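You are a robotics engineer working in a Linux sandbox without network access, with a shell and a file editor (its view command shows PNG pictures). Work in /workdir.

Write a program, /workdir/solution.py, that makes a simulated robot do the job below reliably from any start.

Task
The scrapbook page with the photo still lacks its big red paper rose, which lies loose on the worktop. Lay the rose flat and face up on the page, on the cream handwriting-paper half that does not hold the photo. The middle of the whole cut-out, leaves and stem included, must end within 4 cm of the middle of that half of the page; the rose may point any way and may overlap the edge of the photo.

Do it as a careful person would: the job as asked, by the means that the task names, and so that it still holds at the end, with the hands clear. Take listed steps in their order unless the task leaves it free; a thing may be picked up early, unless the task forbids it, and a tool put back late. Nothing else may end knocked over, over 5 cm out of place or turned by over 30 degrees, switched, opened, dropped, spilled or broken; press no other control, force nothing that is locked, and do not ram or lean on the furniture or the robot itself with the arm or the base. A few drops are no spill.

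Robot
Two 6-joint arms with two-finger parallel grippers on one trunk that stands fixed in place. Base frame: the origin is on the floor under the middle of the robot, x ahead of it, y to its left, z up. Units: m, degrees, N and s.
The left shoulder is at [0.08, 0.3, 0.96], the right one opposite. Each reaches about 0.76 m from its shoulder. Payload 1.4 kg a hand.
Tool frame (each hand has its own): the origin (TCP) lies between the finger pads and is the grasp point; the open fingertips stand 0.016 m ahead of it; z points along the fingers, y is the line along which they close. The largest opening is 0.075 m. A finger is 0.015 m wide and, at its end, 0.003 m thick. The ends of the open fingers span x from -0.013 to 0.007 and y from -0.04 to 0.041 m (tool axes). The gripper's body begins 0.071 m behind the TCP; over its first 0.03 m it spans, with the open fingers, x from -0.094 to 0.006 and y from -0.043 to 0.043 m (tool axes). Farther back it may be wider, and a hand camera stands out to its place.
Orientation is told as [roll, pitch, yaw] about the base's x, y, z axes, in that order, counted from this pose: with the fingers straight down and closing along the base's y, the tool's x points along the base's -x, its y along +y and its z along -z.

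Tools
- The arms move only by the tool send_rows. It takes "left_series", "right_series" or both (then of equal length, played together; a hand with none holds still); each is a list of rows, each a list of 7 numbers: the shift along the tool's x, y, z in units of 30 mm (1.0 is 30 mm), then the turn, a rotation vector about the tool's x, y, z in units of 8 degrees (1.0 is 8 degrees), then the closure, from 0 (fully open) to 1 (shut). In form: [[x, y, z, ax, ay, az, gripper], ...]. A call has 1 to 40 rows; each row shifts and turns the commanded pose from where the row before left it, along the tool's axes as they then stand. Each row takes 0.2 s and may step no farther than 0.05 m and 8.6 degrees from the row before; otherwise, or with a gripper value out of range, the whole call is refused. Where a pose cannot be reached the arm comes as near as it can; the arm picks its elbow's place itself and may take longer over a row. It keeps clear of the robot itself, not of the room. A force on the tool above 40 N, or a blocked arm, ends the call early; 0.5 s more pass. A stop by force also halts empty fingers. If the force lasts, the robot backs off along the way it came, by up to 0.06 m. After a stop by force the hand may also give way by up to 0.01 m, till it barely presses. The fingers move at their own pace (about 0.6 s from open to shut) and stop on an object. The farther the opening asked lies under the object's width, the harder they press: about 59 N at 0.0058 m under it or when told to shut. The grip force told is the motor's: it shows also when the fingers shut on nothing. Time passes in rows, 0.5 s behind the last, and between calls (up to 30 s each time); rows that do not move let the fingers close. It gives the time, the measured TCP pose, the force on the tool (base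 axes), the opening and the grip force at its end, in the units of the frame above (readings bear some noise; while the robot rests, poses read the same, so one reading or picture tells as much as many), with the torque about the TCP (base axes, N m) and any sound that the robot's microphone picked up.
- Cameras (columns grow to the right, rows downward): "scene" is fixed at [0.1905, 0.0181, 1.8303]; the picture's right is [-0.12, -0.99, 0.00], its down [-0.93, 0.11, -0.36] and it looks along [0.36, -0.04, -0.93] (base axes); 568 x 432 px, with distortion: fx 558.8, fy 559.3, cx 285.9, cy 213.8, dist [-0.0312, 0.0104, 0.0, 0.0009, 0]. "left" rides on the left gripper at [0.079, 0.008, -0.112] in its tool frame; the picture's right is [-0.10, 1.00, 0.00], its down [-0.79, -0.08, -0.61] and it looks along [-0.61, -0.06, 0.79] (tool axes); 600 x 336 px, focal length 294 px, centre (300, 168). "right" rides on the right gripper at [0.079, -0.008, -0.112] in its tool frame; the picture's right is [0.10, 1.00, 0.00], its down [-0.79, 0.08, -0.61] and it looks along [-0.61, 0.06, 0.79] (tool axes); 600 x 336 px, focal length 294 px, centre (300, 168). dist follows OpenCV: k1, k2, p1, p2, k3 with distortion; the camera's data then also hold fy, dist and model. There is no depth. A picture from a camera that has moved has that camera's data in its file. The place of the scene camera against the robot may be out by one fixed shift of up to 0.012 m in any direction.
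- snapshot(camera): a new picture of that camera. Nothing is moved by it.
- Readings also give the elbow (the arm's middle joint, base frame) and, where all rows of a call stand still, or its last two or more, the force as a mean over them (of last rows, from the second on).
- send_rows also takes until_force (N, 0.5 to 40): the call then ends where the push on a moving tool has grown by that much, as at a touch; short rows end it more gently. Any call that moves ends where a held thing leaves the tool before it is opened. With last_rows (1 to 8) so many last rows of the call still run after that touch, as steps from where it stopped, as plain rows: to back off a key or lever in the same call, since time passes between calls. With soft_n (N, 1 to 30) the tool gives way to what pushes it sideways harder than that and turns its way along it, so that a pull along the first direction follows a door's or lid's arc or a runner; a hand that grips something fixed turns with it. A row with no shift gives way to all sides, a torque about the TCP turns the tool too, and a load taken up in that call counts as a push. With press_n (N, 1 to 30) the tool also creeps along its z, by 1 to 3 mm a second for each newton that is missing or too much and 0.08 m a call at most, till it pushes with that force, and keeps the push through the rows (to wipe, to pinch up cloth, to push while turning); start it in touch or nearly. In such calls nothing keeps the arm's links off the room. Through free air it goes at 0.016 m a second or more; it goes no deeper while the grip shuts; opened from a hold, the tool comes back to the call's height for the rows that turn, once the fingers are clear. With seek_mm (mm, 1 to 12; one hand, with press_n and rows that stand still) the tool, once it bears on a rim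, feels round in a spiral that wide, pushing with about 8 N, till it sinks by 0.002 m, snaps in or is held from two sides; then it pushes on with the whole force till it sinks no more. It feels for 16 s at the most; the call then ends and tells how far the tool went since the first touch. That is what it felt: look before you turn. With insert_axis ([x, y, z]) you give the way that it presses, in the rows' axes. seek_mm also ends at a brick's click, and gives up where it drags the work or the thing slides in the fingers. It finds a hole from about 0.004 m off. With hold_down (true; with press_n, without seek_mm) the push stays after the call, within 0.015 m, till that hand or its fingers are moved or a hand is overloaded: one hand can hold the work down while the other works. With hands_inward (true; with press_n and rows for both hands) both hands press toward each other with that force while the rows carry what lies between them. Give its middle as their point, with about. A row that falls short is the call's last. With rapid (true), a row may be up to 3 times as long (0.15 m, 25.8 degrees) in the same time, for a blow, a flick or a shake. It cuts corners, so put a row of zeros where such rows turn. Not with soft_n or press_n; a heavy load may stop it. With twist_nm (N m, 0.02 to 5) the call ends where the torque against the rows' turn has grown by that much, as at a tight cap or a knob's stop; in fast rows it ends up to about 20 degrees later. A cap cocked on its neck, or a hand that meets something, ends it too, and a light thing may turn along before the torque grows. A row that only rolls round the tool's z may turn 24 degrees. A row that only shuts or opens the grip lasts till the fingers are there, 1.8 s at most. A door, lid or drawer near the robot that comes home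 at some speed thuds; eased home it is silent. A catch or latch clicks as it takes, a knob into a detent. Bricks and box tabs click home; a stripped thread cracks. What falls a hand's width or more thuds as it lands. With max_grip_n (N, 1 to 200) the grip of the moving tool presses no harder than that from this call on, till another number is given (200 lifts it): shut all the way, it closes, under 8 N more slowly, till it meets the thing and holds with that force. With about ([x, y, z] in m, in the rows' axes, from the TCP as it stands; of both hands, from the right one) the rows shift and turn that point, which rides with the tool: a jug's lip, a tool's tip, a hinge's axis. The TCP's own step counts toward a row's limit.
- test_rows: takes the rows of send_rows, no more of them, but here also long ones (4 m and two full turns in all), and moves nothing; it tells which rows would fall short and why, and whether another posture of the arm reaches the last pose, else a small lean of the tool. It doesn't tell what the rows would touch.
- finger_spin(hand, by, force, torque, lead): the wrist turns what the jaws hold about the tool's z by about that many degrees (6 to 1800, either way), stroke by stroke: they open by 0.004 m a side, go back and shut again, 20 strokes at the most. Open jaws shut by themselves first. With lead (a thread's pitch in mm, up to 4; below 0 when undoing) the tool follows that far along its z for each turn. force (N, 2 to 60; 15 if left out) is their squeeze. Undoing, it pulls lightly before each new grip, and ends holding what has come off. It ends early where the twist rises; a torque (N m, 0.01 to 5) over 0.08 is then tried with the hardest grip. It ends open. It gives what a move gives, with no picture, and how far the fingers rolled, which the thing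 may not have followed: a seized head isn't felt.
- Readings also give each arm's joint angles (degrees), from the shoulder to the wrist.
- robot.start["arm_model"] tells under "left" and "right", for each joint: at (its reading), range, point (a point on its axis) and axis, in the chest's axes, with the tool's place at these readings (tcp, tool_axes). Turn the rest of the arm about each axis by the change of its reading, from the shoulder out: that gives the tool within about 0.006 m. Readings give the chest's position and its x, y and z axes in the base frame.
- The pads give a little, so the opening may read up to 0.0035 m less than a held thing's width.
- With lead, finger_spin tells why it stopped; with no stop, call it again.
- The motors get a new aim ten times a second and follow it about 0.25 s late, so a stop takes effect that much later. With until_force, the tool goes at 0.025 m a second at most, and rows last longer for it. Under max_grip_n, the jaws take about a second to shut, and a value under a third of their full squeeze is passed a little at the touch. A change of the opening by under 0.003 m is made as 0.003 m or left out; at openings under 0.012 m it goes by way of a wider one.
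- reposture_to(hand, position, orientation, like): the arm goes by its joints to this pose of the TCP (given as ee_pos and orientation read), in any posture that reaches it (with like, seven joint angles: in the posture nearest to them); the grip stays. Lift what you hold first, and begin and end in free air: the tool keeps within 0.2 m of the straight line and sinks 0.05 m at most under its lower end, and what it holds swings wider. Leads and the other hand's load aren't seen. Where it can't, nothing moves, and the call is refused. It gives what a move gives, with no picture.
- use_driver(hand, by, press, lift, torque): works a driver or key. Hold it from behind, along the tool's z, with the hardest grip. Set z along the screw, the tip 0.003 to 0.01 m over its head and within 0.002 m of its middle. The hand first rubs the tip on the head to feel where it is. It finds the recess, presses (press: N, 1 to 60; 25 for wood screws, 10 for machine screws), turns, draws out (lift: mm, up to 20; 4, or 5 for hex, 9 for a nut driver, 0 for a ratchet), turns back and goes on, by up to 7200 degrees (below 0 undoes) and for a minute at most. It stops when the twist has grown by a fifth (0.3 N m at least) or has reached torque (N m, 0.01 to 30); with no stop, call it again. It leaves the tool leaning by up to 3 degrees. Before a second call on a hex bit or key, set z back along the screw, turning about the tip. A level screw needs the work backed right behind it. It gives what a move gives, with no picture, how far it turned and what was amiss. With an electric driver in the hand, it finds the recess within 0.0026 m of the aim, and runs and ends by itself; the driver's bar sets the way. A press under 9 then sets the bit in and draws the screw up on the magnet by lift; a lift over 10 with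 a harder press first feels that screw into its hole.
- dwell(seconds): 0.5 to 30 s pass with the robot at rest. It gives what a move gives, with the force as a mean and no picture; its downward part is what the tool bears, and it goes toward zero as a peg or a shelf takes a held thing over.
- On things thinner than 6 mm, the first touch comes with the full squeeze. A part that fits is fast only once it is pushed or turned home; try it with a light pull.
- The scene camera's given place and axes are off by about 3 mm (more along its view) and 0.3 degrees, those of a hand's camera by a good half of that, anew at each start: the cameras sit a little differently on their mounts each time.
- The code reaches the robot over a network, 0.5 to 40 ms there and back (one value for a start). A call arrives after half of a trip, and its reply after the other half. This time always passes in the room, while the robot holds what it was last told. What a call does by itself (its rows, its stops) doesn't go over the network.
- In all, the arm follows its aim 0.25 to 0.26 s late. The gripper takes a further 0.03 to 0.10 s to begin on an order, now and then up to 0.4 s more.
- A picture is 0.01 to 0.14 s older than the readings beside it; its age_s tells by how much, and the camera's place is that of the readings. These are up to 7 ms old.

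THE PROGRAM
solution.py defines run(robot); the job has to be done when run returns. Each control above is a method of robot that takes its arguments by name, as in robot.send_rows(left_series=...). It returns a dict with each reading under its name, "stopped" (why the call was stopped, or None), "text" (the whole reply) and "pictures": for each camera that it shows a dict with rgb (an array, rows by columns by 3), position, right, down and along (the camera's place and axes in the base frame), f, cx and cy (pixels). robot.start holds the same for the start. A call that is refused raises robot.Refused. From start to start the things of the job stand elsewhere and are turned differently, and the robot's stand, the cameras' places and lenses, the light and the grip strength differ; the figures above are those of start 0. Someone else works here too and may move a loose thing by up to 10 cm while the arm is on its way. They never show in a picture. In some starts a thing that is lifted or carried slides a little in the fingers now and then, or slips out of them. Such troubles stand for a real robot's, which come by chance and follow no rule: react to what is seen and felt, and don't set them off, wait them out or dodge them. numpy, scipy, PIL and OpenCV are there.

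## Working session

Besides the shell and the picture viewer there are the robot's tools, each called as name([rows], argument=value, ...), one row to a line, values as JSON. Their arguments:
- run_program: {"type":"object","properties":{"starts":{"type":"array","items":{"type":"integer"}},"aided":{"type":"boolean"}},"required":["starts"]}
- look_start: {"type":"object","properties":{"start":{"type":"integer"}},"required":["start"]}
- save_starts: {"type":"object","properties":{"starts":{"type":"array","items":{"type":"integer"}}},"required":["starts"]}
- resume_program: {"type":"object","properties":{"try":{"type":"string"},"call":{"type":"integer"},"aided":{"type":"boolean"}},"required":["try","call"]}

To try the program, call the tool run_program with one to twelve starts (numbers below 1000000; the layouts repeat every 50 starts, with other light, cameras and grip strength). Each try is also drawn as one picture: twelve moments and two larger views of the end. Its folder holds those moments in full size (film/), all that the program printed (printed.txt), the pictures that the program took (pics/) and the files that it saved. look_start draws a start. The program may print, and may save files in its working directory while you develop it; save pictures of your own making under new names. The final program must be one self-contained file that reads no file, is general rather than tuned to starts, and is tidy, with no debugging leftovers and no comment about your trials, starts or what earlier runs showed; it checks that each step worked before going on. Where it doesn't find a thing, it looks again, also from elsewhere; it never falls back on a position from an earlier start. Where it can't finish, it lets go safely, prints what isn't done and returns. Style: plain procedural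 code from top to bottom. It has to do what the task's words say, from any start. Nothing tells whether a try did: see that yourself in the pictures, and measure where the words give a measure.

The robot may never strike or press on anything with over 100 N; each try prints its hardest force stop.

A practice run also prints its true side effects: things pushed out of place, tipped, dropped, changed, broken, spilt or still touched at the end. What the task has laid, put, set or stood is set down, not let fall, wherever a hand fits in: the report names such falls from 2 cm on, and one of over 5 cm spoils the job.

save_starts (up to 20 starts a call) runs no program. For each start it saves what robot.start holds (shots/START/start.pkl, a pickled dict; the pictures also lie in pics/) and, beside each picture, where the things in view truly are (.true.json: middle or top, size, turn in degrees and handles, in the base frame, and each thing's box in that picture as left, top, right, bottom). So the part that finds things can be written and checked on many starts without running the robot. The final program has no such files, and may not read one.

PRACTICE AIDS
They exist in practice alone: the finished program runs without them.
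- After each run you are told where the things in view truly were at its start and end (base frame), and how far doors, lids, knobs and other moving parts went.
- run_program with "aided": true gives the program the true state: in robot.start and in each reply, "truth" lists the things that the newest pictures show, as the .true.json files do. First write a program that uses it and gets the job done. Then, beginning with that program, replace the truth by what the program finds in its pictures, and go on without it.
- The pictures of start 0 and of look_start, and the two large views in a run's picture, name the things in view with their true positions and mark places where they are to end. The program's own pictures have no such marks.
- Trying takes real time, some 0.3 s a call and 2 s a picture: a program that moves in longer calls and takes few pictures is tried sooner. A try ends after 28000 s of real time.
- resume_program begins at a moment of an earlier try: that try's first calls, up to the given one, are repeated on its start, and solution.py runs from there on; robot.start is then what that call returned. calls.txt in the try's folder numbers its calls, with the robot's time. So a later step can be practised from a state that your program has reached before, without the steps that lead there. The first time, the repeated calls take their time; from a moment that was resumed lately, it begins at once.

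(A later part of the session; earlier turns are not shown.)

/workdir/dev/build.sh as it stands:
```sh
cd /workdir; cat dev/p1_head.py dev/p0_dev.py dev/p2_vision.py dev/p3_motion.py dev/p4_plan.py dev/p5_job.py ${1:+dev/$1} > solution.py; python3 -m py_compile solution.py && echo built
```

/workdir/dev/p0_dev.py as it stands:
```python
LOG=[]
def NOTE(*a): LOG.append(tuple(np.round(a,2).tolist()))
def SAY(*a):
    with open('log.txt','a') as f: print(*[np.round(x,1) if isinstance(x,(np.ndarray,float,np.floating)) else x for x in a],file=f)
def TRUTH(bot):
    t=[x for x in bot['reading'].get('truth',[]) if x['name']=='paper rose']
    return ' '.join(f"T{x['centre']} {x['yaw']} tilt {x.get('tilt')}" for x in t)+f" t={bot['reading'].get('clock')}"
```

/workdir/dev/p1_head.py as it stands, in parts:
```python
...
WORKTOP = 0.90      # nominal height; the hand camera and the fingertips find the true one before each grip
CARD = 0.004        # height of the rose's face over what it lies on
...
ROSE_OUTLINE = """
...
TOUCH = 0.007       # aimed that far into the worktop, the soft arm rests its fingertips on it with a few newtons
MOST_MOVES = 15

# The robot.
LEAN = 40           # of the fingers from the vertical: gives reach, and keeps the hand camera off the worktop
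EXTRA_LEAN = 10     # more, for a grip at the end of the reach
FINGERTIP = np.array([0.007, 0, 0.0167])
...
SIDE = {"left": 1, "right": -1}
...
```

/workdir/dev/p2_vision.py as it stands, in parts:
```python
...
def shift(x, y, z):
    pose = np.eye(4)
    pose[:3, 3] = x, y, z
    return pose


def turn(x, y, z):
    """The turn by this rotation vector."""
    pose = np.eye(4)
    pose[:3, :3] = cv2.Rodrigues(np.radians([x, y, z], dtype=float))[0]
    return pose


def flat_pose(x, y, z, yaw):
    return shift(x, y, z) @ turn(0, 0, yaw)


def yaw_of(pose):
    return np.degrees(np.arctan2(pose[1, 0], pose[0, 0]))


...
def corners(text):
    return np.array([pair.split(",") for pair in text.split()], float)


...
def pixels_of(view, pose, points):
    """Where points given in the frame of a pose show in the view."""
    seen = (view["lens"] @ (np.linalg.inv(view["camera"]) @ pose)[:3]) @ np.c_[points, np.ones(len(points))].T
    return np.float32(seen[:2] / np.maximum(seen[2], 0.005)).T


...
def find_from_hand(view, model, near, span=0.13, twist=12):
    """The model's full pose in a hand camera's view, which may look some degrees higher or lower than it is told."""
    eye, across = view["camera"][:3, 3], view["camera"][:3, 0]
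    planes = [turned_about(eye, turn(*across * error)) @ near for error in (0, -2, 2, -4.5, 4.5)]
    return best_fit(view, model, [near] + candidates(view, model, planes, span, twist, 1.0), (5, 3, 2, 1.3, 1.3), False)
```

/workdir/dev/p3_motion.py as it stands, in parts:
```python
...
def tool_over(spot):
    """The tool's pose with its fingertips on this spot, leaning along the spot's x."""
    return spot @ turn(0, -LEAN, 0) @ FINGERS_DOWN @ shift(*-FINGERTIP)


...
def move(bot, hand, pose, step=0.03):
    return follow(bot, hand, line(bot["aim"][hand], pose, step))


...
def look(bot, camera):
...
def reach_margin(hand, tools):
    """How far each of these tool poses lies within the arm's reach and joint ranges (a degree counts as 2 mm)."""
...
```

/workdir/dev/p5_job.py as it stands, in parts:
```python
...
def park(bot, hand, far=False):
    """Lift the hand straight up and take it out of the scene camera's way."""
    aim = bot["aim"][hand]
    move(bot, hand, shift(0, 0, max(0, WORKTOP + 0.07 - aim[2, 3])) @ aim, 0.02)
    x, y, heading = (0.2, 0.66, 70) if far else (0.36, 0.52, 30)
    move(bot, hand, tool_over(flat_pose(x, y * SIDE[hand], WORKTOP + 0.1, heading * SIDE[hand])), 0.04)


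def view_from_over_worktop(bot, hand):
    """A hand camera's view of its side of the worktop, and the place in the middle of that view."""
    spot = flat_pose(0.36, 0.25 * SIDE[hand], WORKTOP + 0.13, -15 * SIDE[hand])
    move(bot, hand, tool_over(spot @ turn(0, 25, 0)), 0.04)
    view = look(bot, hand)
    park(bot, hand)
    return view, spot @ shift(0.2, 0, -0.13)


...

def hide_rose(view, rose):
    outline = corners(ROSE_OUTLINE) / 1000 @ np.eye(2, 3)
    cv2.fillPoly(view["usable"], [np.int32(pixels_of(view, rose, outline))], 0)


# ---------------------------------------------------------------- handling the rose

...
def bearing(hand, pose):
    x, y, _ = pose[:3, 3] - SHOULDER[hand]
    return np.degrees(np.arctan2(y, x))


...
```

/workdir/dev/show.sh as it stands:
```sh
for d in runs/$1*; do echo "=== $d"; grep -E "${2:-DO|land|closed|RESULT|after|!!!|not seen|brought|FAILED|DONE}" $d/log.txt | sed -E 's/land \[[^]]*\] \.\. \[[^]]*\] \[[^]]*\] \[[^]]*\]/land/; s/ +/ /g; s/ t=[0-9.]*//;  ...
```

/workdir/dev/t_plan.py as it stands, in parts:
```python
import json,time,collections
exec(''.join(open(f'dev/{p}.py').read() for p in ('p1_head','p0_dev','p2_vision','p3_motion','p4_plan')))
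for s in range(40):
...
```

run_program(starts=[0,25,17,29], aided=true)

```text
start 0: the program ran to its end; ended at 90 s after 57 calls; force stops 0; side effects: none; picture: runs/025_start0/film.png
truly, at the start (base frame, m): paper rose middle [0.621, -0.231, 0.903], turned -83.0 degrees; scrapbook page middle [0.57, 0.1, 0.9], turned -90.0 degrees; park photo middle [0.522, 0.058, 0.901], turned -90.0 degrees; foam square middle [0.683, 0.369, 0.901], turned -90.0 degrees; foam square middle [0.683, 0.381, 0.901], turned -90.0 degrees; foam square middle [0.683, 0.393, 0.901], turned -90.0 degrees; foam square middle [0.695, 0.331, 0.901], turned -90.0 degrees; foam square middle [0.683, 0.406, 0.901], turned -90.0 degrees; foam square middle [0.695, 0.344, 0.901], turned -90.0 degrees; top middle drawer unit drawer middle [0.627, 0.1, 0.779], slid to 0.0 (shut 0.0, open 0.475); foam square middle [0.695, 0.356, 0.901], turned -90.0 degrees; top right drawer unit drawer middle [0.627, -0.5, 0.779], slid to 0.0 (shut 0.0, open 0.475); foam square middle [0.695, 0.369, 0.901], turned -90.0 degrees; foam square middle [0.695, 0.381, 0.901], turned -90.0 degrees; foam square middle [0.695, 0.393, 0.901], turned -90.0 degrees; foam square middle [0.708, 0.307, 0.901], turned -90.0 degrees
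truly, at the end (base frame, m): paper rose middle [0.548, 0.162, 0.903], turned -46.0 degrees; scrapbook page middle [0.57, 0.1, 0.9], turned -90.0 degrees; foam square middle [0.683, 0.406, 0.901], turned -90.0 degrees; foam square middle [0.683, 0.393, 0.901], turned -90.0 degrees; foam square middle [0.683, 0.381, 0.901], turned -90.0 degrees; top right drawer unit drawer middle [0.627, -0.5, 0.779], slid to 0.0 (shut 0.0, open 0.475); foam square middle [0.695, 0.406, 0.901], turned -90.0 degrees; foam square middle [0.683, 0.369, 0.901], turned -90.0 degrees; foam square middle [0.695, 0.393, 0.901], turned -90.0 degrees; foam square middle [0.695, 0.381, 0.901], turned -90.0 degrees; foam square middle [0.708, 0.406, 0.901], turned -90.0 degrees; foam square middle [0.695, 0.369, 0.901], turned -90.0 degrees; foam square middle [0.708, 0.393, 0.901], turned -90.0 degrees; foam square middle [0.695, 0.356, 0.901], turned -90.0 degrees; foam square middle [0.708, 0.381, 0.901], turned -90.0 degrees; foam square middle [0.695, 0.344, 0.901], turned -90.0 degrees
truly, parts that move: top middle drawer unit drawer slides from 0 (shut) to 475 (open) mm: 0 at the start, 0 to 0 on the way, 0 at the end; top right drawer unit drawer slides from 0 (shut) to 475 (open) mm: 0 at the start, 0 to 0 on the way, 0 at the end; second right drawer unit drawer slides from 0 (shut) to 475 (open) mm: 0 at the start, 0 to 0 on the way, 0 at the end; second middle drawer unit drawer slides from 0 (shut) to 475 (open) mm: 0 at the start, 0 to 0 on the way, 0 at the end
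Done: the rose lies 19 mm from the middle of the page's free half.

start 25: the program ran to its end; ended at 104 s after 62 calls; force stops 0; side effects: none; picture: runs/025_start25/film.png
truly, at the start (base frame, m): paper rose middle [0.526, -0.213, 0.903], turned -153.0 degrees; scrapbook page middle [0.47, 0.15, 0.9], turned -90.0 degrees; park photo middle [0.422, 0.108, 0.901], turned -90.0 degrees; foam square middle [0.595, 0.381, 0.901], turned -90.0 degrees; foam square middle [0.583, 0.419, 0.901], turned -90.0 degrees; foam square middle [0.595, 0.394, 0.901], turned -90.0 degrees; foam square middle [0.583, 0.431, 0.901], turned -90.0 degrees; foam square middle [0.608, 0.357, 0.901], turned -90.0 degrees; foam square middle [0.595, 0.406, 0.901], turned -90.0 degrees; foam square middle [0.608, 0.381, 0.901], turned -90.0 degrees; foam square middle [0.608, 0.394, 0.901], turned -90.0 degrees; foam square middle [0.62, 0.344, 0.901], turned -90.0 degrees; foam square middle [0.595, 0.431, 0.901], turned -90.0 degrees; foam square middle [0.62, 0.369, 0.901], turned -90.0 degrees; foam square middle [0.62, 0.381, 0.901], turned -90.0 degrees; foam square middle [0.62, 0.394, 0.901], turned -90.0 degrees
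truly, at the end (base frame, m): paper rose middle [0.462, 0.223, 0.904], turned -147.0 degrees; scrapbook page middle [0.47, 0.15, 0.9], turned -90.0 degrees; foam square middle [0.583, 0.456, 0.901], turned -90.0 degrees; foam square middle [0.583, 0.443, 0.901], turned -90.0 degrees; foam square middle [0.583, 0.431, 0.901], turned -90.0 degrees; foam square middle [0.583, 0.419, 0.901], turned -90.0 degrees; foam square middle [0.595, 0.456, 0.901], turned -90.0 degrees; foam square middle [0.595, 0.443, 0.901], turned -90.0 degrees; foam square middle [0.595, 0.431, 0.901], turned -90.0 degrees; foam square middle [0.595, 0.419, 0.901], turned -90.0 degrees; foam square middle [0.608, 0.456, 0.901], turned -90.0 degrees; foam square middle [0.608, 0.443, 0.901], turned -90.0 degrees; foam square middle [0.595, 0.406, 0.901], turned -90.0 degrees; foam square middle [0.608, 0.431, 0.901], turned -90.0 degrees; foam square middle [0.595, 0.394, 0.901], turned -90.0 degrees; foam square middle [0.608, 0.419, 0.901], turned -90.0 degrees
truly, parts that move: top right drawer unit drawer slides from 0 (shut) to 475 (open) mm: 0 at the start, 0 to 0 on the way, 0 at the end; top left drawer unit drawer slides from 0 (shut) to 475 (open) mm: 0 at the start, 0 to 0 on the way, 0 at the end; second right drawer unit drawer slides from 0 (shut) to 475 (open) mm: 0 at the start, 0 to 0 on the way, 0 at the end; second middle drawer unit drawer slides from 0 (shut) to 475 (open) mm: 0 at the start, 0 to 0 on the way, 0 at the end
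Done: the rose lies 5 mm from the middle of the page's free half.

start 17: the program ran to its end; ended at 774 s after 588 calls; force stops 0; side effects: none; picture: runs/025_start17/film.png
truly, at the start (base frame, m): paper rose middle [0.536, -0.411, 0.903], turned 171.0 degrees; scrapbook page middle [0.57, 0.0, 0.9], turned -90.0 degrees; foam square middle [0.683, 0.306, 0.901], turned -90.0 degrees; foam square middle [0.683, 0.293, 0.901], turned -90.0 degrees; foam square middle [0.683, 0.281, 0.901], turned -90.0 degrees; foam square middle [0.683, 0.269, 0.901], turned -90.0 degrees; foam square middle [0.695, 0.306, 0.901], turned -90.0 degrees; foam square middle [0.695, 0.293, 0.901], turned -90.0 degrees; foam square middle [0.695, 0.281, 0.901], turned -90.0 degrees; foam square middle [0.695, 0.269, 0.901], turned -90.0 degrees; foam square middle [0.695, 0.256, 0.901], turned -90.0 degrees; top right drawer unit drawer middle [0.627, -0.6, 0.779], slid to 0.0 (shut 0.0, open 0.475); foam square middle [0.695, 0.244, 0.901], turned -90.0 degrees; foam square middle [0.695, 0.231, 0.901], turned -90.0 degrees; foam square middle [0.708, 0.306, 0.901], turned -90.0 degrees; foam square middle [0.708, 0.293, 0.901], turned -90.0 degrees
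truly, at the end (base frame, m): paper rose middle [0.603, 0.043, 0.903], turned -53.0 degrees; scrapbook page middle [0.589, -0.014, 0.9], turned -89.0 degrees; top right drawer unit drawer middle [0.627, -0.6, 0.779], slid to 0.0 (shut 0.0, open 0.475)
truly, parts that move: top right drawer unit drawer slides from 0 (shut) to 475 (open) mm: 0 at the start, 0 to 0 on the way, 0 at the end; top left drawer unit drawer slides from 0 (shut) to 475 (open) mm: 0 at the start, 0 to 0 on the way, 0 at the end; top middle drawer unit drawer slides from 0 (shut) to 475 (open) mm: 0 at the start, 0 to 0 on the way, 0 at the end; border punch lever turns from 0 (shut) to 14 (open) degrees: -0 at the start, -0 to -0 on the way, -0 at the end; second middle drawer unit drawer slides from 0 (shut) to 475 (open) mm: 0 at the start, 0 to 0 on the way, 0 at the end
A move ended early: stopped in row 9 (right hand): the held thing left the tool; the commanded pose is now the measured one
The right hand missed or lost the rose at its stem; looking again.
A move ended early: stopped in row 7 (right hand): the held thing left the tool; the commanded pose is now the measured one
The right hand missed or lost the rose at its stem; looking again.
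The right hand missed or lost the rose at its stem; looking again.
The right hand missed or lost the rose at its stem; looking again.
A move ended early: stopped in row 2 (right hand): the held thing left the tool; the commanded pose is now the measured one
The right hand missed or lost the rose at its stem; looking again.
Done: the rose lies 24 mm from the middle of the page's free half.

start 29: the program ran to its end; ended at 34 s after 18 calls; force stops 0; side effects: none; picture: runs/025_start29/film.png
truly, at the start (base frame, m): paper rose middle [0.624, -0.369, 0.903], turned -37.0 degrees; scrapbook page middle [0.62, 0.05, 0.9], turned -90.0 degrees; foam square middle [0.733, 0.319, 0.901], turned -90.0 degrees; park photo middle [0.572, 0.008, 0.901], turned -90.0 degrees; foam square middle [0.733, 0.331, 0.901], turned -90.0 degrees; foam square middle [0.733, 0.343, 0.901], turned -90.0 degrees; foam square middle [0.745, 0.294, 0.901], turned -90.0 degrees; foam square middle [0.745, 0.306, 0.901], turned -90.0 degrees; foam square middle [0.745, 0.281, 0.901], turned -90.0 degrees; foam square middle [0.745, 0.319, 0.901], turned -90.0 degrees; foam square middle [0.745, 0.331, 0.901], turned -90.0 degrees; foam square middle [0.745, 0.343, 0.901], turned -90.0 degrees; foam square middle [0.758, 0.294, 0.901], turned -90.0 degrees; foam square middle [0.758, 0.306, 0.901], turned -90.0 degrees; foam square middle [0.758, 0.281, 0.901], turned -90.0 degrees; foam square middle [0.758, 0.319, 0.901], turned -90.0 degrees
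truly, at the end (base frame, m): paper rose middle [0.624, -0.369, 0.903], turned -37.0 degrees; scrapbook page middle [0.62, 0.05, 0.9], turned -90.0 degrees; top right drawer unit drawer middle [0.677, -0.55, 0.779], slid to 0.0 (shut 0.0, open 0.475); top left drawer unit drawer middle [0.677, 0.65, 0.779], slid to 0.0 (shut 0.0, open 0.475); foam square middle [0.733, 0.343, 0.901], turned -90.0 degrees; foam square middle [0.733, 0.331, 0.901], turned -90.0 degrees
truly, parts that move: top right drawer unit drawer slides from 0 (shut) to 475 (open) mm: 0 at the start, 0 to 0 on the way, 0 at the end; top left drawer unit drawer slides from 0 (shut) to 475 (open) mm: 0 at the start, 0 to 0 on the way, 0 at the end
Not done: no camera finds the rose.
```

```bash
cd /workdir; sh dev/show.sh 025 'survey [lr]|DO|closed|!!!|not seen|over goal|FAILED|DONE|hover|eased' 230
```

```text
=== runs/025_start0
survey right [620.2 -228.3 -82. ] [555.2 96.2 -88.8] [(0.08, 0.84), (0.84, 0.89), (0.06, 0.59), (0.14, 0.66), (0.12, 0.68), (0.75, 0.56)] T[0.621, -0.231, 0.903] -83.0 tilt 0
DO right stem heading 18.5 to [552.9 167.3] -45.0 True
 closed 6.4 [2.8 2. 1.6]
 eased [0.4 0.3 -0.1] [-4.9, -2.5, -1.9]
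survey right None None [(0.12, 0.58), (0.4, 0.99), (0.41, 0.57), (0.18, 1.0), (0.19, 0.95), (0.05, 0.6), (0.2, 0.83), (0.23, 0.72), (0.12, 0.77), (0.28, 0.39)] T[0.548, 0.162, 0.903] -46.0 tilt 0
survey left [558.1 157.6 -47.9] [573. 96.5 -91.8] [(0.08, 0.86), (0.71, 0.95), (0.07, 0.53), (0.68, 0.53)] T[0.548, 0.162, 0.903] -46.0 tilt 0
DONE 19.2 moves 1
=== runs/025_start17
survey right [538. -417.4 169.3] [582. -10.2 -92.7] [(0.06, 0.92), (0.76, 0.77), (0.08, 0.75), (0.74, 0.55)] T[0.536, -0.411, 0.903] 171.0 tilt 0
DO right left leaves from the stem heading 27.3 to [472.7 -314. ] -145.0 False
 hover 5 4.0
 closed 53.6 [-1.3 0.8 -1. ]
 eased [1. 0.6 1.9] [-3.7, 0.7, -1.1]
survey right [478.5 -318.9 -146.7] [583. -10.9 -92.9] [(0.11, 0.84), (0.77, 0.85), (0.08, 0.59), (0.74, 0.53)] T[0.474, -0.317, 0.903] -144.0 tilt 0
DO right stem heading -46.2 to [585.3 60.3] -55.0 True
 closed 6.7 [1. -0.1 -1.2]
!!! stopped stopped in row 9 (right hand): the held thing left the tool; 
 FAILED 0.0 T[0.501, -0.215, 0.903] -127.0 tilt 0
survey right [509.5 -217.5 -129.9] [582.9 -9.1 -92.9] [(0.18, 0.45), (0.7, 0.64), (0.09, 0.4), (0.76, 0.55)] T[0.501, -0.215, 0.903] -127.0 tilt 0
DO right stem heading -29.4 to [585.2 62. ] -55.0 True
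 closed 6.5 [4.9 1.3 -2.3]
!!! stopped stopped in row 7 (right hand): the held thing left the tool; 
 FAILED 0.0 T[0.516, -0.157, 0.903] -117.0 tilt 0
survey right [527.7 -161. -118.7] [583.3 -9.5 -92.8] [(0.33, 0.7), (0.73, 0.45), (0.08, 0.49), (0.77, 0.52)] T[0.516, -0.157, 0.903] -117.0 tilt 0
DO right stem heading -18.2 to [585.6 61.6] -55.0 True
 closed 6.5 [0.1 0.9 -1.4]
 eased [1.7 -0.2 8.3] [-3.8, -1.1, -1.7]
survey right [589.8 32. -54.4] [585.8 -11.4 -92.2] [(0.2, 0.43), (0.67, 0.61), (0.06, 0.57), (0.73, 0.41)] T[0.584, 0.056, 0.903] -52.0 tilt 0
DO right stem heading 46.1 to [587.2 59.8] -55.0 True
 closed 6.5 [1.8 -1.8 -1.3]
 eased [8.1 -1. 8.5] [-3.1, -3.0, -2.4]
survey right [588.1 23.9 -56.1] [587. -7.8 -93.1] [(0.21, 0.46), (0.58, 0.61), (0.58, 0.61), (0.05, 1.0), (0.25, 0.92), (0.05, 0.59), (0.73, 0.41)] T[0.59, 0.055, 0.904] -54.0 tilt 0
DO right stem heading 44.4 to [589.5 63.3] -55.0 True
 not seen False [(0.28, 0.92), (0.28, 0.88), (0.27, 0.82), (0.28, 0.83), (0.25, 0.91)] T[0.59, 0.055, 0.904] -54.0 tilt 0
 FAILED 27.5 T[0.59, 0.055, 0.904] -54.0 tilt 0
survey right [594. 29.8 -55.9] [587.4 -7.9 -93.1] [(0.2, 0.45), (0.61, 0.61), (0.05, 0.59), (0.72, 0.42)] T[0.59, 0.055, 0.904] -54.0 tilt 0
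DO right stem heading 44.6 to [590. 63.2] -55.0 True
 closed 6.7 [2.9 -1.1 -2.3]
 eased [6.4 -0.8 8.4] [1.7, 0.6, -0.4]
survey right [596.4 31.1 -56. ] [590.2 -6.2 -93.2] [(0.15, 0.48), (0.61, 0.61), (0.06, 0.57), (0.72, 0.41)] T[0.593, 0.057, 0.904] -54.0 tilt 0
DO right stem heading 44.5 to [592.8 64.9] -55.0 True
 not seen True [(0.39, 0.7), (0.39, 0.68), (0.27, 0.67), (0.36, 0.7), (0.15, 1.0)] T[0.593, 0.057, 0.904] -54.0 tilt 0
 not seen False [(0.33, 0.84), (0.34, 0.81), (0.32, 0.83), (0.28, 0.9), (0.24, 0.83)] T[0.594, 0.058, 0.904] -54.0 tilt 0
 FAILED 27.5 T[0.594, 0.058, 0.904] -54.0 tilt 0
survey right [598.5 33.6 -56.4] [590.9 -5.3 -93.1] [(0.12, 0.48), (0.59, 0.61), (0.59, 0.61), (0.11, 1.0), (0.25, 0.92), (0.07, 0.57), (0.72, 0.41)] T[0.594, 0.058, 0.904] -54.0 tilt 0
DO right stem heading 44.1 to [593.4 65.8] -55.0 True
 closed 6.8 [6.6 -0.5 -2. ]
 eased [3.5 -0.1 8.3] [1.0, 1.2, -0.9]
survey right [601.9 39. -55.6] [591.3 -4.7 -93.4] [(0.13, 0.45), (0.68, 0.62), (0.07, 0.57), (0.72, 0.41)] T[0.593, 0.059, 0.903] -53.0 tilt 0
DO right stem heading 44.9 to [594.3 66.4] -55.0 True
 closed 6.8 [6.8 0. -1.6]
 eased [6.8 -0.3 8.5] [-2.9, -1.6, -3.4]
survey right [605.7 33.5 -55. ] [596.4 -8.8 -92.4] [(0.16, 0.45), (0.6, 0.59), (0.06, 0.58), (0.73, 0.4)] T[0.599, 0.054, 0.904] -53.0 tilt 0
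DO right stem heading 45.5 to [598. 62.4] -55.0 True
 closed 6.8 [7.3 -1.1 -2.4]
 eased [6. -0.7 8.1] [-1.3, -1.1, -0.7]
survey right [605.9 30.1 -55.9] [597.2 -10.8 -93.4] [(0.13, 0.45), (0.58, 0.57), (0.58, 0.57), (0.21, 1.0), (0.23, 0.9), (0.06, 0.57), (0.73, 0.39)] T[0.6, 0.052, 0.904] -54.0 tilt 0
DO right stem heading 44.6 to [600.1 60.3] -55.0 True
 closed 6.8 [8.4 -4.1 -2.3]
 eased [7.6 -1.1 8.2] [-2.6, -1.2, -1.2]
survey right [612.6 28.9 -54.9] [602.7 -14.9 -92.9] [(0.15, 0.46), (0.14, 0.99), (0.15, 1.0), (0.24, 0.89), (0.56, 0.54), (0.05, 0.57), (0.75, 0.39)] T[0.605, 0.049, 0.904] -53.0 tilt 0
DO right stem heading 45.6 to [604.9 56.2] -55.0 True
 closed 6.8 [8.8 -2.1 -1.8]
 eased [7.6 -1.1 8.2] [-2.3, -1.5, -2.7]
survey right [619.6 31.8 -55.5] [605.1 -15.6 -93.2] [(0.18, 0.43), (0.63, 0.54), (0.05, 0.56), (0.74, 0.39)] T[0.608, 0.048, 0.904] -53.0 tilt 0
DO right stem heading 45.0 to [607.8 55.6] -55.0 True
 closed 6.8 [8.8 -1.6 -2.4]
!!! stopped stopped in row 2 (right hand): the held thing left the tool; 
 FAILED 3.4 T[0.604, 0.043, 0.904] -53.0 tilt 0
 eased [0.4 -0.1 11.5] [-2.1, 0.2, -2.1]
survey right [607. 26.6 -55.3] [595.9 -17.7 -93. ] [(0.13, 0.48), (0.59, 0.54), (0.18, 1.0), (0.08, 1.0), (0.21, 0.92), (0.02, 0.58), (0.75, 0.41)] T[0.599, 0.045, 0.904] -53.0 tilt 0
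DO right stem heading 45.2 to [598.4 53.4] -55.0 True
 closed 6.8 [1.7 -1.9 -1.6]
 eased [3.1 0.2 8.2] [-0.4, -0.4, -1.2]
survey right [613.2 26.1 -54.5] [600.7 -24.1 -92.3] [(0.23, 0.55), (0.67, 0.53), (0.07, 0.59), (0.75, 0.41)] T[0.603, 0.043, 0.903] -53.0 tilt 0
DONE 23.8 moves 15
=== runs/025_start25
survey right [528.2 -219.1 -156.7] None [(0.31, 1.0), (0.81, 0.83), (0.02, 0.6), (0.34, 0.36), (0.42, 0.44), (0.38, 0.43), (0.29, 0.56)] T[0.526, -0.213, 0.903] -153.0 tilt 0
survey left [528.2 -219.1 -156.7] [480.6 145.5 -87.9] [(0.07, 0.76), (0.6, 0.76), (0.6, 0.76), (0.6, 0.76), (0.6, 0.76)] T[0.526, -0.213, 0.903] -153.0 tilt 0
DO left stem heading -56.2 to [473. 223.] -145.0 True
 closed 6.7 [3.6 0.3 1.4]
 eased [0.5 0.6 5.1] [2.9, -0.2, -1.4]
survey right None None [(0.16, 0.85), (0.38, 0.63), (0.22, 0.83), (0.71, 0.27), (0.25, 0.61), (0.04, 0.78), (0.11, 0.73), (0.3, 0.41), (0.17, 0.69), (0.08, 0.63)] T[0.462, 0.223, 0.904] -147.0 tilt 0
survey left [472.8 219.4 -144.8] [481.2 146.7 -87.7] [(0.26, 0.44), (0.6, 0.67), (0.6, 0.67), (0.18, 0.81), (0.24, 0.68), (0.18, 0.47), (0.57, 0.57), (0.57, 0.57), (0.57, 0.57), (0.57, 0.57)] T[0.462, 0.223, 0.904] -147.0 tilt 0
DONE 4.8 moves 1
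=== runs/025_start29
survey right None [618.3 42.6 -90.7] [(0.21, 0.78), (0.14, 0.95), (0.09, 0.97), (0.07, 0.98), (0.29, 0.98), (0.04, 0.79), (0.75, 0.46)] T[0.624, -0.369, 0.903] -37.0 tilt 0
survey left None [618.3 42.6 -90.7] [(0.1, 0.89), (0.24, 1.0), (0.27, 1.0), (0.28, 1.0), (0.21, 1.0)] T[0.624, -0.369, 0.903] -37.0 tilt 0
```

```bash
cd /workdir; ls runs/025_start29/pics runs/025_start17/pics | head -40; python3 - <<'E'
import cv2,glob,numpy as np
a=sorted(glob.glob('runs/025_start29/pics/*_right.png'))[1:]+sorted(glob.glob('runs/025_start29/pics/*_left.png'))[1:]
b=sorted(glob.glob('runs/025_start17/pics/*_right.png'))
print(a,len(b))
ims=[cv2.imread(f) for f in a[:2]+[b[13],b[14]]]
cv2.imwrite('dev/v.png',np.vstack([np.hstack(ims[:2]),np.hstack(ims[2:])]))
E
```

```text
runs/025_start17/pics:
000_left.json
000_left.png
000_right.json
000_right.png
000_scene.json
000_scene.png
006_scene.json
006_scene.png
012_scene.json
012_scene.png
014_right.json
014_right.png
020_right.json
020_right.png
022_right.json
022_right.png
024_right.json
024_right.png
056_scene.json
056_scene.png
061_scene.json
061_scene.png
063_right.json
063_right.png
069_right.json
069_right.png
071_right.json
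071_right.png
090_scene.json
090_scene.png
095_scene.json
095_scene.png
097_right.json
097_right.png
103_right.json
103_right.png
105_right.json
105_right.png
124_scene.json
['runs/025_start29/pics/014_right.png', 'runs/025_start29/pics/020_left.png'] 52
```

View /workdir/dev/v.png

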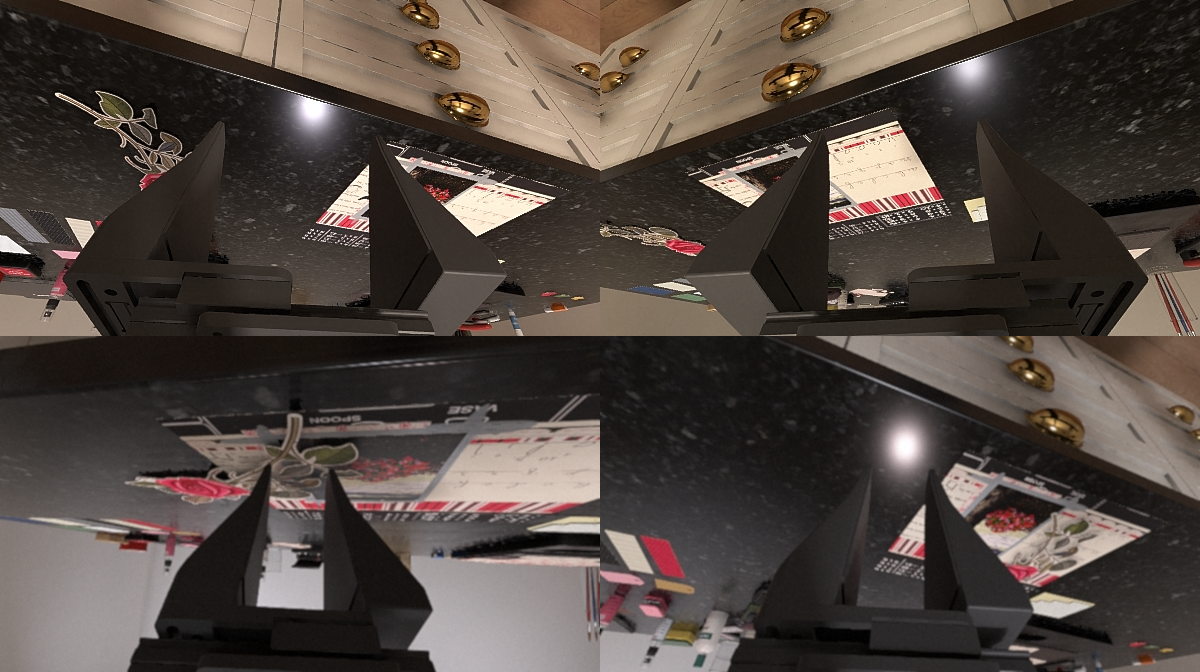

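```bash
cd /workdir; export OMP_NUM_THREADS=1; python3 - <<'E'
def sub(f,a,b):
    s=open(f).read(); assert s.count(a)==1,(f,a,s.count(a)); open(f,'w').write(s.replace(a,b))
s=open('dev/p5_job.py').read()
a=s.index('def view_from_over_worktop('); b=s.index('def hide_rose(')
s=s[:a]+'''def view_from_over_worktop(bot, hand, y):
    """A hand camera's view down on the worktop, taken that far to the left of the robot's middle."""
    spot = flat_pose(0.45, y, WORKTOP + 0.18, 0)
    move(bot, hand, tool_over(spot @ turn(0, LEAN - 15, bearing(hand, spot) / 2)), 0.04)
    view = look(bot, hand)
    park(bot, hand)
    return view


def hide_rose(view, rose):
    outline = corners(ROSE_OUTLINE) / 1000 @ np.eye(2, 3)
    cv2.fillPoly(view["usable"], [np.int32(pixels_of(view, rose, outline))], 0)


def survey(bot):
    """The poses of the rose and the page, each None if no camera finds it."""
    found = {"rose": None, "page": None}
    for attempt, (camera, y) in enumerate(LOOKOUTS):
        LOG.clear()  # DEV
        if attempt == 1:
            for hand in SIDE:
                park(bot, hand, far=True)
        view = look(bot, camera) if camera == "scene" else view_from_over_worktop(bot, camera, y)
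        for name, height in (("rose", WORKTOP + CARD), ("page", WORKTOP)):
            if found[name] is None:
                pose = (find_from_above(view, bot[name], height) if camera == "scene"
                        else find_from_hand(view, bot[name], shift(0.56, y, height), 0.2, 180))
                if pose is not None:
                    found[name] = flat_pose(pose[0, 3], pose[1, 3], height, yaw_of(pose))
                    if name == "rose":
                        hide_rose(view, pose)
        SAY("survey", camera, *[None if p is None else np.r_[p[:2, 3] * 1000, yaw_of(p)] for p in found.values()], LOG, TRUTH(bot))  # DEV
        if all(pose is not None for pose in found.values()):
            break
    return found["rose"], found["page"]


'''+s[s.index('# ---------------------------------------------------------------- handling'):]
open('dev/p5_job.py','w').write(s)
sub('dev/p1_head.py','MOST_MOVES = 15\n','''MOST_MOVES = 15
# Where to look from, in this order: the camera and, for a hand's camera, its place to the left of the robot's middle.
LOOKOUTS = (("scene", None), ("scene", None), ("right", -0.3), ("left", 0.1), ("right", -0.12), ("right", -0.42),
            ("left", 0.25))
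''')
exec(''.join(open(f'dev/{p}.py').read() for p in ('p1_head','p0_dev','p2_vision','p3_motion','p4_plan','p5_job')))
for hand,y in LOOKOUTS[2:]:
    spot = flat_pose(0.45, y, WORKTOP + 0.18, 0)
    print(hand,y,reach_margin(hand,tool_over(spot @ turn(0, LEAN - 15, bearing(hand, spot) / 2))))
E
cat > dev/ex10.py <<'E'
def find_from_above(view, model, height, near=None):
    return None
E
sh dev/build.sh ex10.py
```

```text
right -0.3 -0.041246842437858706
left 0.1 -0.03334728776033299
right -0.12 -0.03471063833420436
right -0.42 -0.03818445167481829
left 0.25 -0.040695172067474146
built
```

```bash
cd /workdir; export OMP_NUM_THREADS=1; python3 - <<'E'
exec(''.join(open(f'dev/{p}.py').read() for p in ('p1_head','p0_dev','p2_vision','p3_motion','p4_plan','p5_job')))
for lean in (0,10,15,25,30):
  for z in (0.06,0.1,0.13,0.16,0.2):
    xs=[x for x in np.arange(0.3,0.7,0.01) if reach_margin('right',tool_over(flat_pose(x,-0.3,WORKTOP+z,0)@turn(0,LEAN-lean,0)))>0.004]
    if xs:
        T=tool_over(flat_pose(xs[-1],-0.3,WORKTOP+z,0)@turn(0,LEAN-lean,0)); cam=(T@[0.079,0,-0.112,1])[:3]; h=cam[2]-0.9
        down=90-lean-37.7
        print(lean,z,'x',round(xs[0],2),round(xs[-1],2),'cam',cam[[0,2]].round(2),'sees from',round(cam[0]+h/np.tan(np.radians(down+29)),2),'tips at',round(cam[0]+h*(xs[-1]-cam[0])/(h-z),2))
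E
```

```text
0 0.06 x 0.3 0.43 cam [0.36 1.09] sees from 0.39 tips at 0.46
0 0.1 x 0.3 0.35 cam [0.28 1.13] sees from 0.31 tips at 0.41
10 0.06 x 0.3 0.51 cam [0.42 1.07] sees from 0.48 tips at 0.56
10 0.1 x 0.3 0.46 cam [0.37 1.11] sees from 0.44 tips at 0.54
10 0.13 x 0.3 0.4 cam [0.31 1.14] sees from 0.39 tips at 0.51
15 0.06 x 0.3 0.54 cam [0.44 1.07] sees from 0.51 tips at 0.6
15 0.1 x 0.3 0.5 cam [0.4  1.11] sees from 0.49 tips at 0.6
15 0.13 x 0.3 0.46 cam [0.36 1.14] sees from 0.46 tips at 0.59
15 0.16 x 0.3 0.39 cam [0.29 1.17] sees from 0.4 tips at 0.55
25 0.06 x 0.3 0.58 cam [0.46 1.05] sees from 0.56 tips at 0.66
25 0.1 x 0.3 0.56 cam [0.44 1.09] sees from 0.56 tips at 0.7
25 0.13 x 0.3 0.54 cam [0.42 1.12] sees from 0.56 tips at 0.72
25 0.16 x 0.3 0.51 cam [0.39 1.15] sees from 0.55 tips at 0.73
25 0.2 x 0.3 0.43 cam [0.31 1.19] sees from 0.5 tips at 0.71
30 0.06 x 0.3 0.61 cam [0.48 1.04] sees from 0.59 tips at 0.71
30 0.1 x 0.3 0.59 cam [0.46 1.08] sees from 0.6 tips at 0.76
30 0.13 x 0.3 0.56 cam [0.43 1.11] sees from 0.6 tips at 0.78
30 0.16 x 0.3 0.54 cam [0.41 1.14] sees from 0.6 tips at 0.81
30 0.2 x 0.3 0.49 cam [0.36 1.18] sees from 0.58 tips at 0.83
```

```bash
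cd /workdir; sed -i 's/spot = flat_pose(0.45, y, WORKTOP + 0.18, 0)/spot = flat_pose(0.45, y, WORKTOP + 0.15, 0)/; s/turn(0, LEAN - 15, bearing(hand, spot) \/ 2)/turn(0, LEAN - 20, 0)/' dev/p5_job.py; python3 - <<'E'
exec(''.join(open(f'/workdir/dev/{p}.py').read() for p in ('p1_head','p0_dev','p2_vision','p3_motion','p4_plan','p5_job')))
for hand,y in LOOKOUTS[2:]:
    spot = flat_pose(0.45, y, WORKTOP + 0.15, 0)
    print(hand,y,reach_margin(hand,tool_over(spot @ turn(0, LEAN - 20, 0))))
E
sh dev/build.sh ex10.py
```

```text
right -0.3 0.015399774973855728
left 0.1 -0.02595364138123884
right -0.12 -0.007607577125896881
right -0.42 0.007447610760602629
left 0.25 0.014150704211921892
built
```

run_program(starts=[29,7,14], aided=true)

```text
start 29: the program ran to its end; ended at 161 s after 108 calls; force stops 0; side effects: none; picture: runs/026_start29/film.png
truly, at the start (base frame, m): paper rose middle [0.624, -0.369, 0.903], turned -37.0 degrees; scrapbook page middle [0.62, 0.05, 0.9], turned -90.0 degrees; foam square middle [0.733, 0.319, 0.901], turned -90.0 degrees; park photo middle [0.572, 0.008, 0.901], turned -90.0 degrees; foam square middle [0.733, 0.331, 0.901], turned -90.0 degrees; foam square middle [0.733, 0.343, 0.901], turned -90.0 degrees; foam square middle [0.745, 0.294, 0.901], turned -90.0 degrees; foam square middle [0.745, 0.306, 0.901], turned -90.0 degrees; foam square middle [0.745, 0.281, 0.901], turned -90.0 degrees; foam square middle [0.745, 0.319, 0.901], turned -90.0 degrees; foam square middle [0.745, 0.331, 0.901], turned -90.0 degrees; foam square middle [0.745, 0.343, 0.901], turned -90.0 degrees; foam square middle [0.758, 0.294, 0.901], turned -90.0 degrees; foam square middle [0.758, 0.306, 0.901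], turned -90.0 degrees; foam square middle [0.758, 0.281, 0.901], turned -90.0 degrees; foam square middle [0.758, 0.319, 0.901], turned -90.0 degrees
truly, at the end (base frame, m): paper rose middle [0.613, 0.122, 0.903], turned -51.0 degrees; scrapbook page middle [0.62, 0.05, 0.9], turned -90.0 degrees; top right drawer unit drawer middle [0.677, -0.55, 0.779], slid to 0.0 (shut 0.0, open 0.475); foam square middle [0.733, 0.356, 0.901], turned -90.0 degrees; foam square middle [0.733, 0.343, 0.901], turned -90.0 degrees; foam square middle [0.733, 0.331, 0.901], turned -90.0 degrees; foam square middle [0.745, 0.356, 0.901], turned -90.0 degrees
truly, parts that move: top right drawer unit drawer slides from 0 (shut) to 475 (open) mm: 0 at the start, 0 to 0 on the way, 0 at the end; top left drawer unit drawer slides from 0 (shut) to 475 (open) mm: 0 at the start, 0 to 0 on the way, 0 at the end; top middle drawer unit drawer slides from 0 (shut) to 475 (open) mm: 0 at the start, 0 to 0 on the way, 0 at the end; second middle drawer unit drawer slides from 0 (shut) to 475 (open) mm: 0 at the start, 0 to 0 on the way, 0 at the end
Done: the rose lies 5 mm from the middle of the page's free half.

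start 7: the program ran to its end; ended at 158 s after 108 calls; force stops 0; side effects: none; picture: runs/026_start7/film.png
truly, at the start (base frame, m): paper rose middle [0.471, -0.377, 0.903], turned -110.0 degrees; scrapbook page middle [0.52, 0.0, 0.9], turned -90.0 degrees; foam square middle [0.633, 0.269, 0.901], turned -90.0 degrees; foam square middle [0.633, 0.281, 0.901], turned -90.0 degrees; foam square middle [0.633, 0.293, 0.901], turned -90.0 degrees; park photo middle [0.472, -0.042, 0.901], turned -90.0 degrees; foam square middle [0.633, 0.306, 0.901], turned -90.0 degrees; foam square middle [0.645, 0.244, 0.901], turned -90.0 degrees; foam square middle [0.645, 0.256, 0.901], turned -90.0 degrees; foam square middle [0.645, 0.231, 0.901], turned -90.0 degrees; foam square middle [0.645, 0.269, 0.901], turned -90.0 degrees; foam square middle [0.645, 0.281, 0.901], turned -90.0 degrees; foam square middle [0.645, 0.293, 0.901], turned -90.0 degrees; top right drawer unit drawer middle [0.577, -0.6, 0.779], slid to 0.0 (shut 0.0, open 0.475); foam square middle [0.645, 0.306, 0.901], turned -90.0 degrees; foam square middle [0.658, 0.244, 0.901], turned -90.0 degrees
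truly, at the end (base frame, m): paper rose middle [0.536, 0.072, 0.903], turned -52.0 degrees; scrapbook page middle [0.518, 0.004, 0.9], turned -91.0 degrees; top left drawer unit drawer middle [0.577, 0.6, 0.779], slid to 0.0 (shut 0.0, open 0.475); top right drawer unit drawer middle [0.577, -0.6, 0.779], slid to 0.0 (shut 0.0, open 0.475); foam square middle [0.633, 0.306, 0.901], turned -90.0 degrees; foam square middle [0.633, 0.293, 0.901], turned -90.0 degrees; foam square middle [0.645, 0.306, 0.901], turned -90.0 degrees; foam square middle [0.633, 0.281, 0.901], turned -90.0 degrees; foam square middle [0.645, 0.293, 0.901], turned -90.0 degrees; foam square middle [0.658, 0.306, 0.901], turned -90.0 degrees; foam square middle [0.633, 0.269, 0.901], turned -90.0 degrees; foam square middle [0.645, 0.281, 0.901], turned -90.0 degrees; foam square middle [0.658, 0.293, 0.901], turned -90.0 degrees; foam square middle [0.67, 0.306, 0.901], turned -90.0 degrees; foam square middle [0.645, 0.269, 0.901], turned -90.0 degrees; foam square middle [0.658, 0.281, 0.901], turned -90.0 degrees
truly, parts that move: top right drawer unit drawer slides from 0 (shut) to 475 (open) mm: 0 at the start, 0 to 0 on the way, 0 at the end; top left drawer unit drawer slides from 0 (shut) to 475 (open) mm: 0 at the start, 0 to 0 on the way, 0 at the end; top middle drawer unit drawer slides from 0 (shut) to 475 (open) mm: 0 at the start, 0 to 0 on the way, 0 at the end; second middle drawer unit drawer slides from 0 (shut) to 475 (open) mm: 0 at the start, 0 to 0 on the way, 0 at the end
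Done: the rose lies 19 mm from the middle of the page's free half.

start 14: the program ran to its end; ended at 1051 s after 709 calls; force stops 0; side effects: none; picture: runs/026_start14/film.png
truly, at the start (base frame, m): paper rose middle [0.646, -0.218, 0.903], turned -107.0 degrees; scrapbook page middle [0.62, 0.1, 0.9], turned -90.0 degrees; park photo middle [0.572, 0.058, 0.901], turned -90.0 degrees; foam square middle [0.733, 0.369, 0.901], turned -90.0 degrees; foam square middle [0.733, 0.381, 0.901], turned -90.0 degrees; foam square middle [0.733, 0.393, 0.901], turned -90.0 degrees; foam square middle [0.745, 0.331, 0.901], turned -90.0 degrees; foam square middle [0.745, 0.344, 0.901], turned -90.0 degrees; foam square middle [0.733, 0.406, 0.901], turned -90.0 degrees; foam square middle [0.745, 0.356, 0.901], turned -90.0 degrees; foam square middle [0.745, 0.369, 0.901], turned -90.0 degrees; top right drawer unit drawer middle [0.677, -0.5, 0.779], slid to 0.0 (shut 0.0, open 0.475); foam square middle [0.745, 0.381, 0.901], turned -90.0 degrees; foam square middle [0.745, 0.393, 0.901], turned -90.0 degrees; foam square middle [0.758, 0.307, 0.901], turned -90.0 degrees; foam square middle [0.758, 0.319, 0.901], turned -90.0 degrees
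truly, at the end (base frame, m): paper rose middle [0.603, 0.125, 0.904], turned -51.0 degrees; scrapbook page middle [0.621, 0.072, 0.9], turned -96.0 degrees; top right drawer unit drawer middle [0.677, -0.5, 0.779], slid to 0.0 (shut 0.0, open 0.475); foam square middle [0.733, 0.406, 0.901], turned -90.0 degrees; foam square middle [0.733, 0.393, 0.901], turned -90.0 degrees; foam square middle [0.733, 0.381, 0.901], turned -90.0 degrees; foam square middle [0.733, 0.369, 0.901], turned -90.0 degrees; foam square middle [0.745, 0.393, 0.901], turned -90.0 degrees; foam square middle [0.745, 0.381, 0.901], turned -90.0 degrees; foam square middle [0.745, 0.369, 0.901], turned -90.0 degrees; foam square middle [0.758, 0.406, 0.901], turned -90.0 degrees; foam square middle [0.758, 0.393, 0.901], turned -90.0 degrees; foam square middle [0.745, 0.356, 0.901], turned -90.0 degrees
truly, parts that move: top right drawer unit drawer slides from 0 (shut) to 475 (open) mm: 0 at the start, 0 to 0 on the way, 0 at the end; second right drawer unit drawer slides from 0 (shut) to 475 (open) mm: 0 at the start, 0 to 0 on the way, 0 at the end; top left drawer unit drawer slides from 0 (shut) to 475 (open) mm: 0 at the start, 0 to 0 on the way, 0 at the end; top middle drawer unit drawer slides from 0 (shut) to 475 (open) mm: 0 at the start, 0 to 0 on the way, 0 at the end; second middle drawer unit drawer slides from 0 (shut) to 475 (open) mm: 0 at the start, 0 to 0 on the way, 0 at the end
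A move ended early: stopped in row 2 (right hand): the held thing left the tool; the commanded pose is now the measured one
The right hand missed or lost the rose at its stem; looking again.
A move ended early: stopped in row 6 (right hand): the held thing left the tool; the commanded pose is now the measured one
The right hand missed or lost the rose at its stem; looking again.
Not done: the rose is 29 mm from its place, and no hand gets it there.
```

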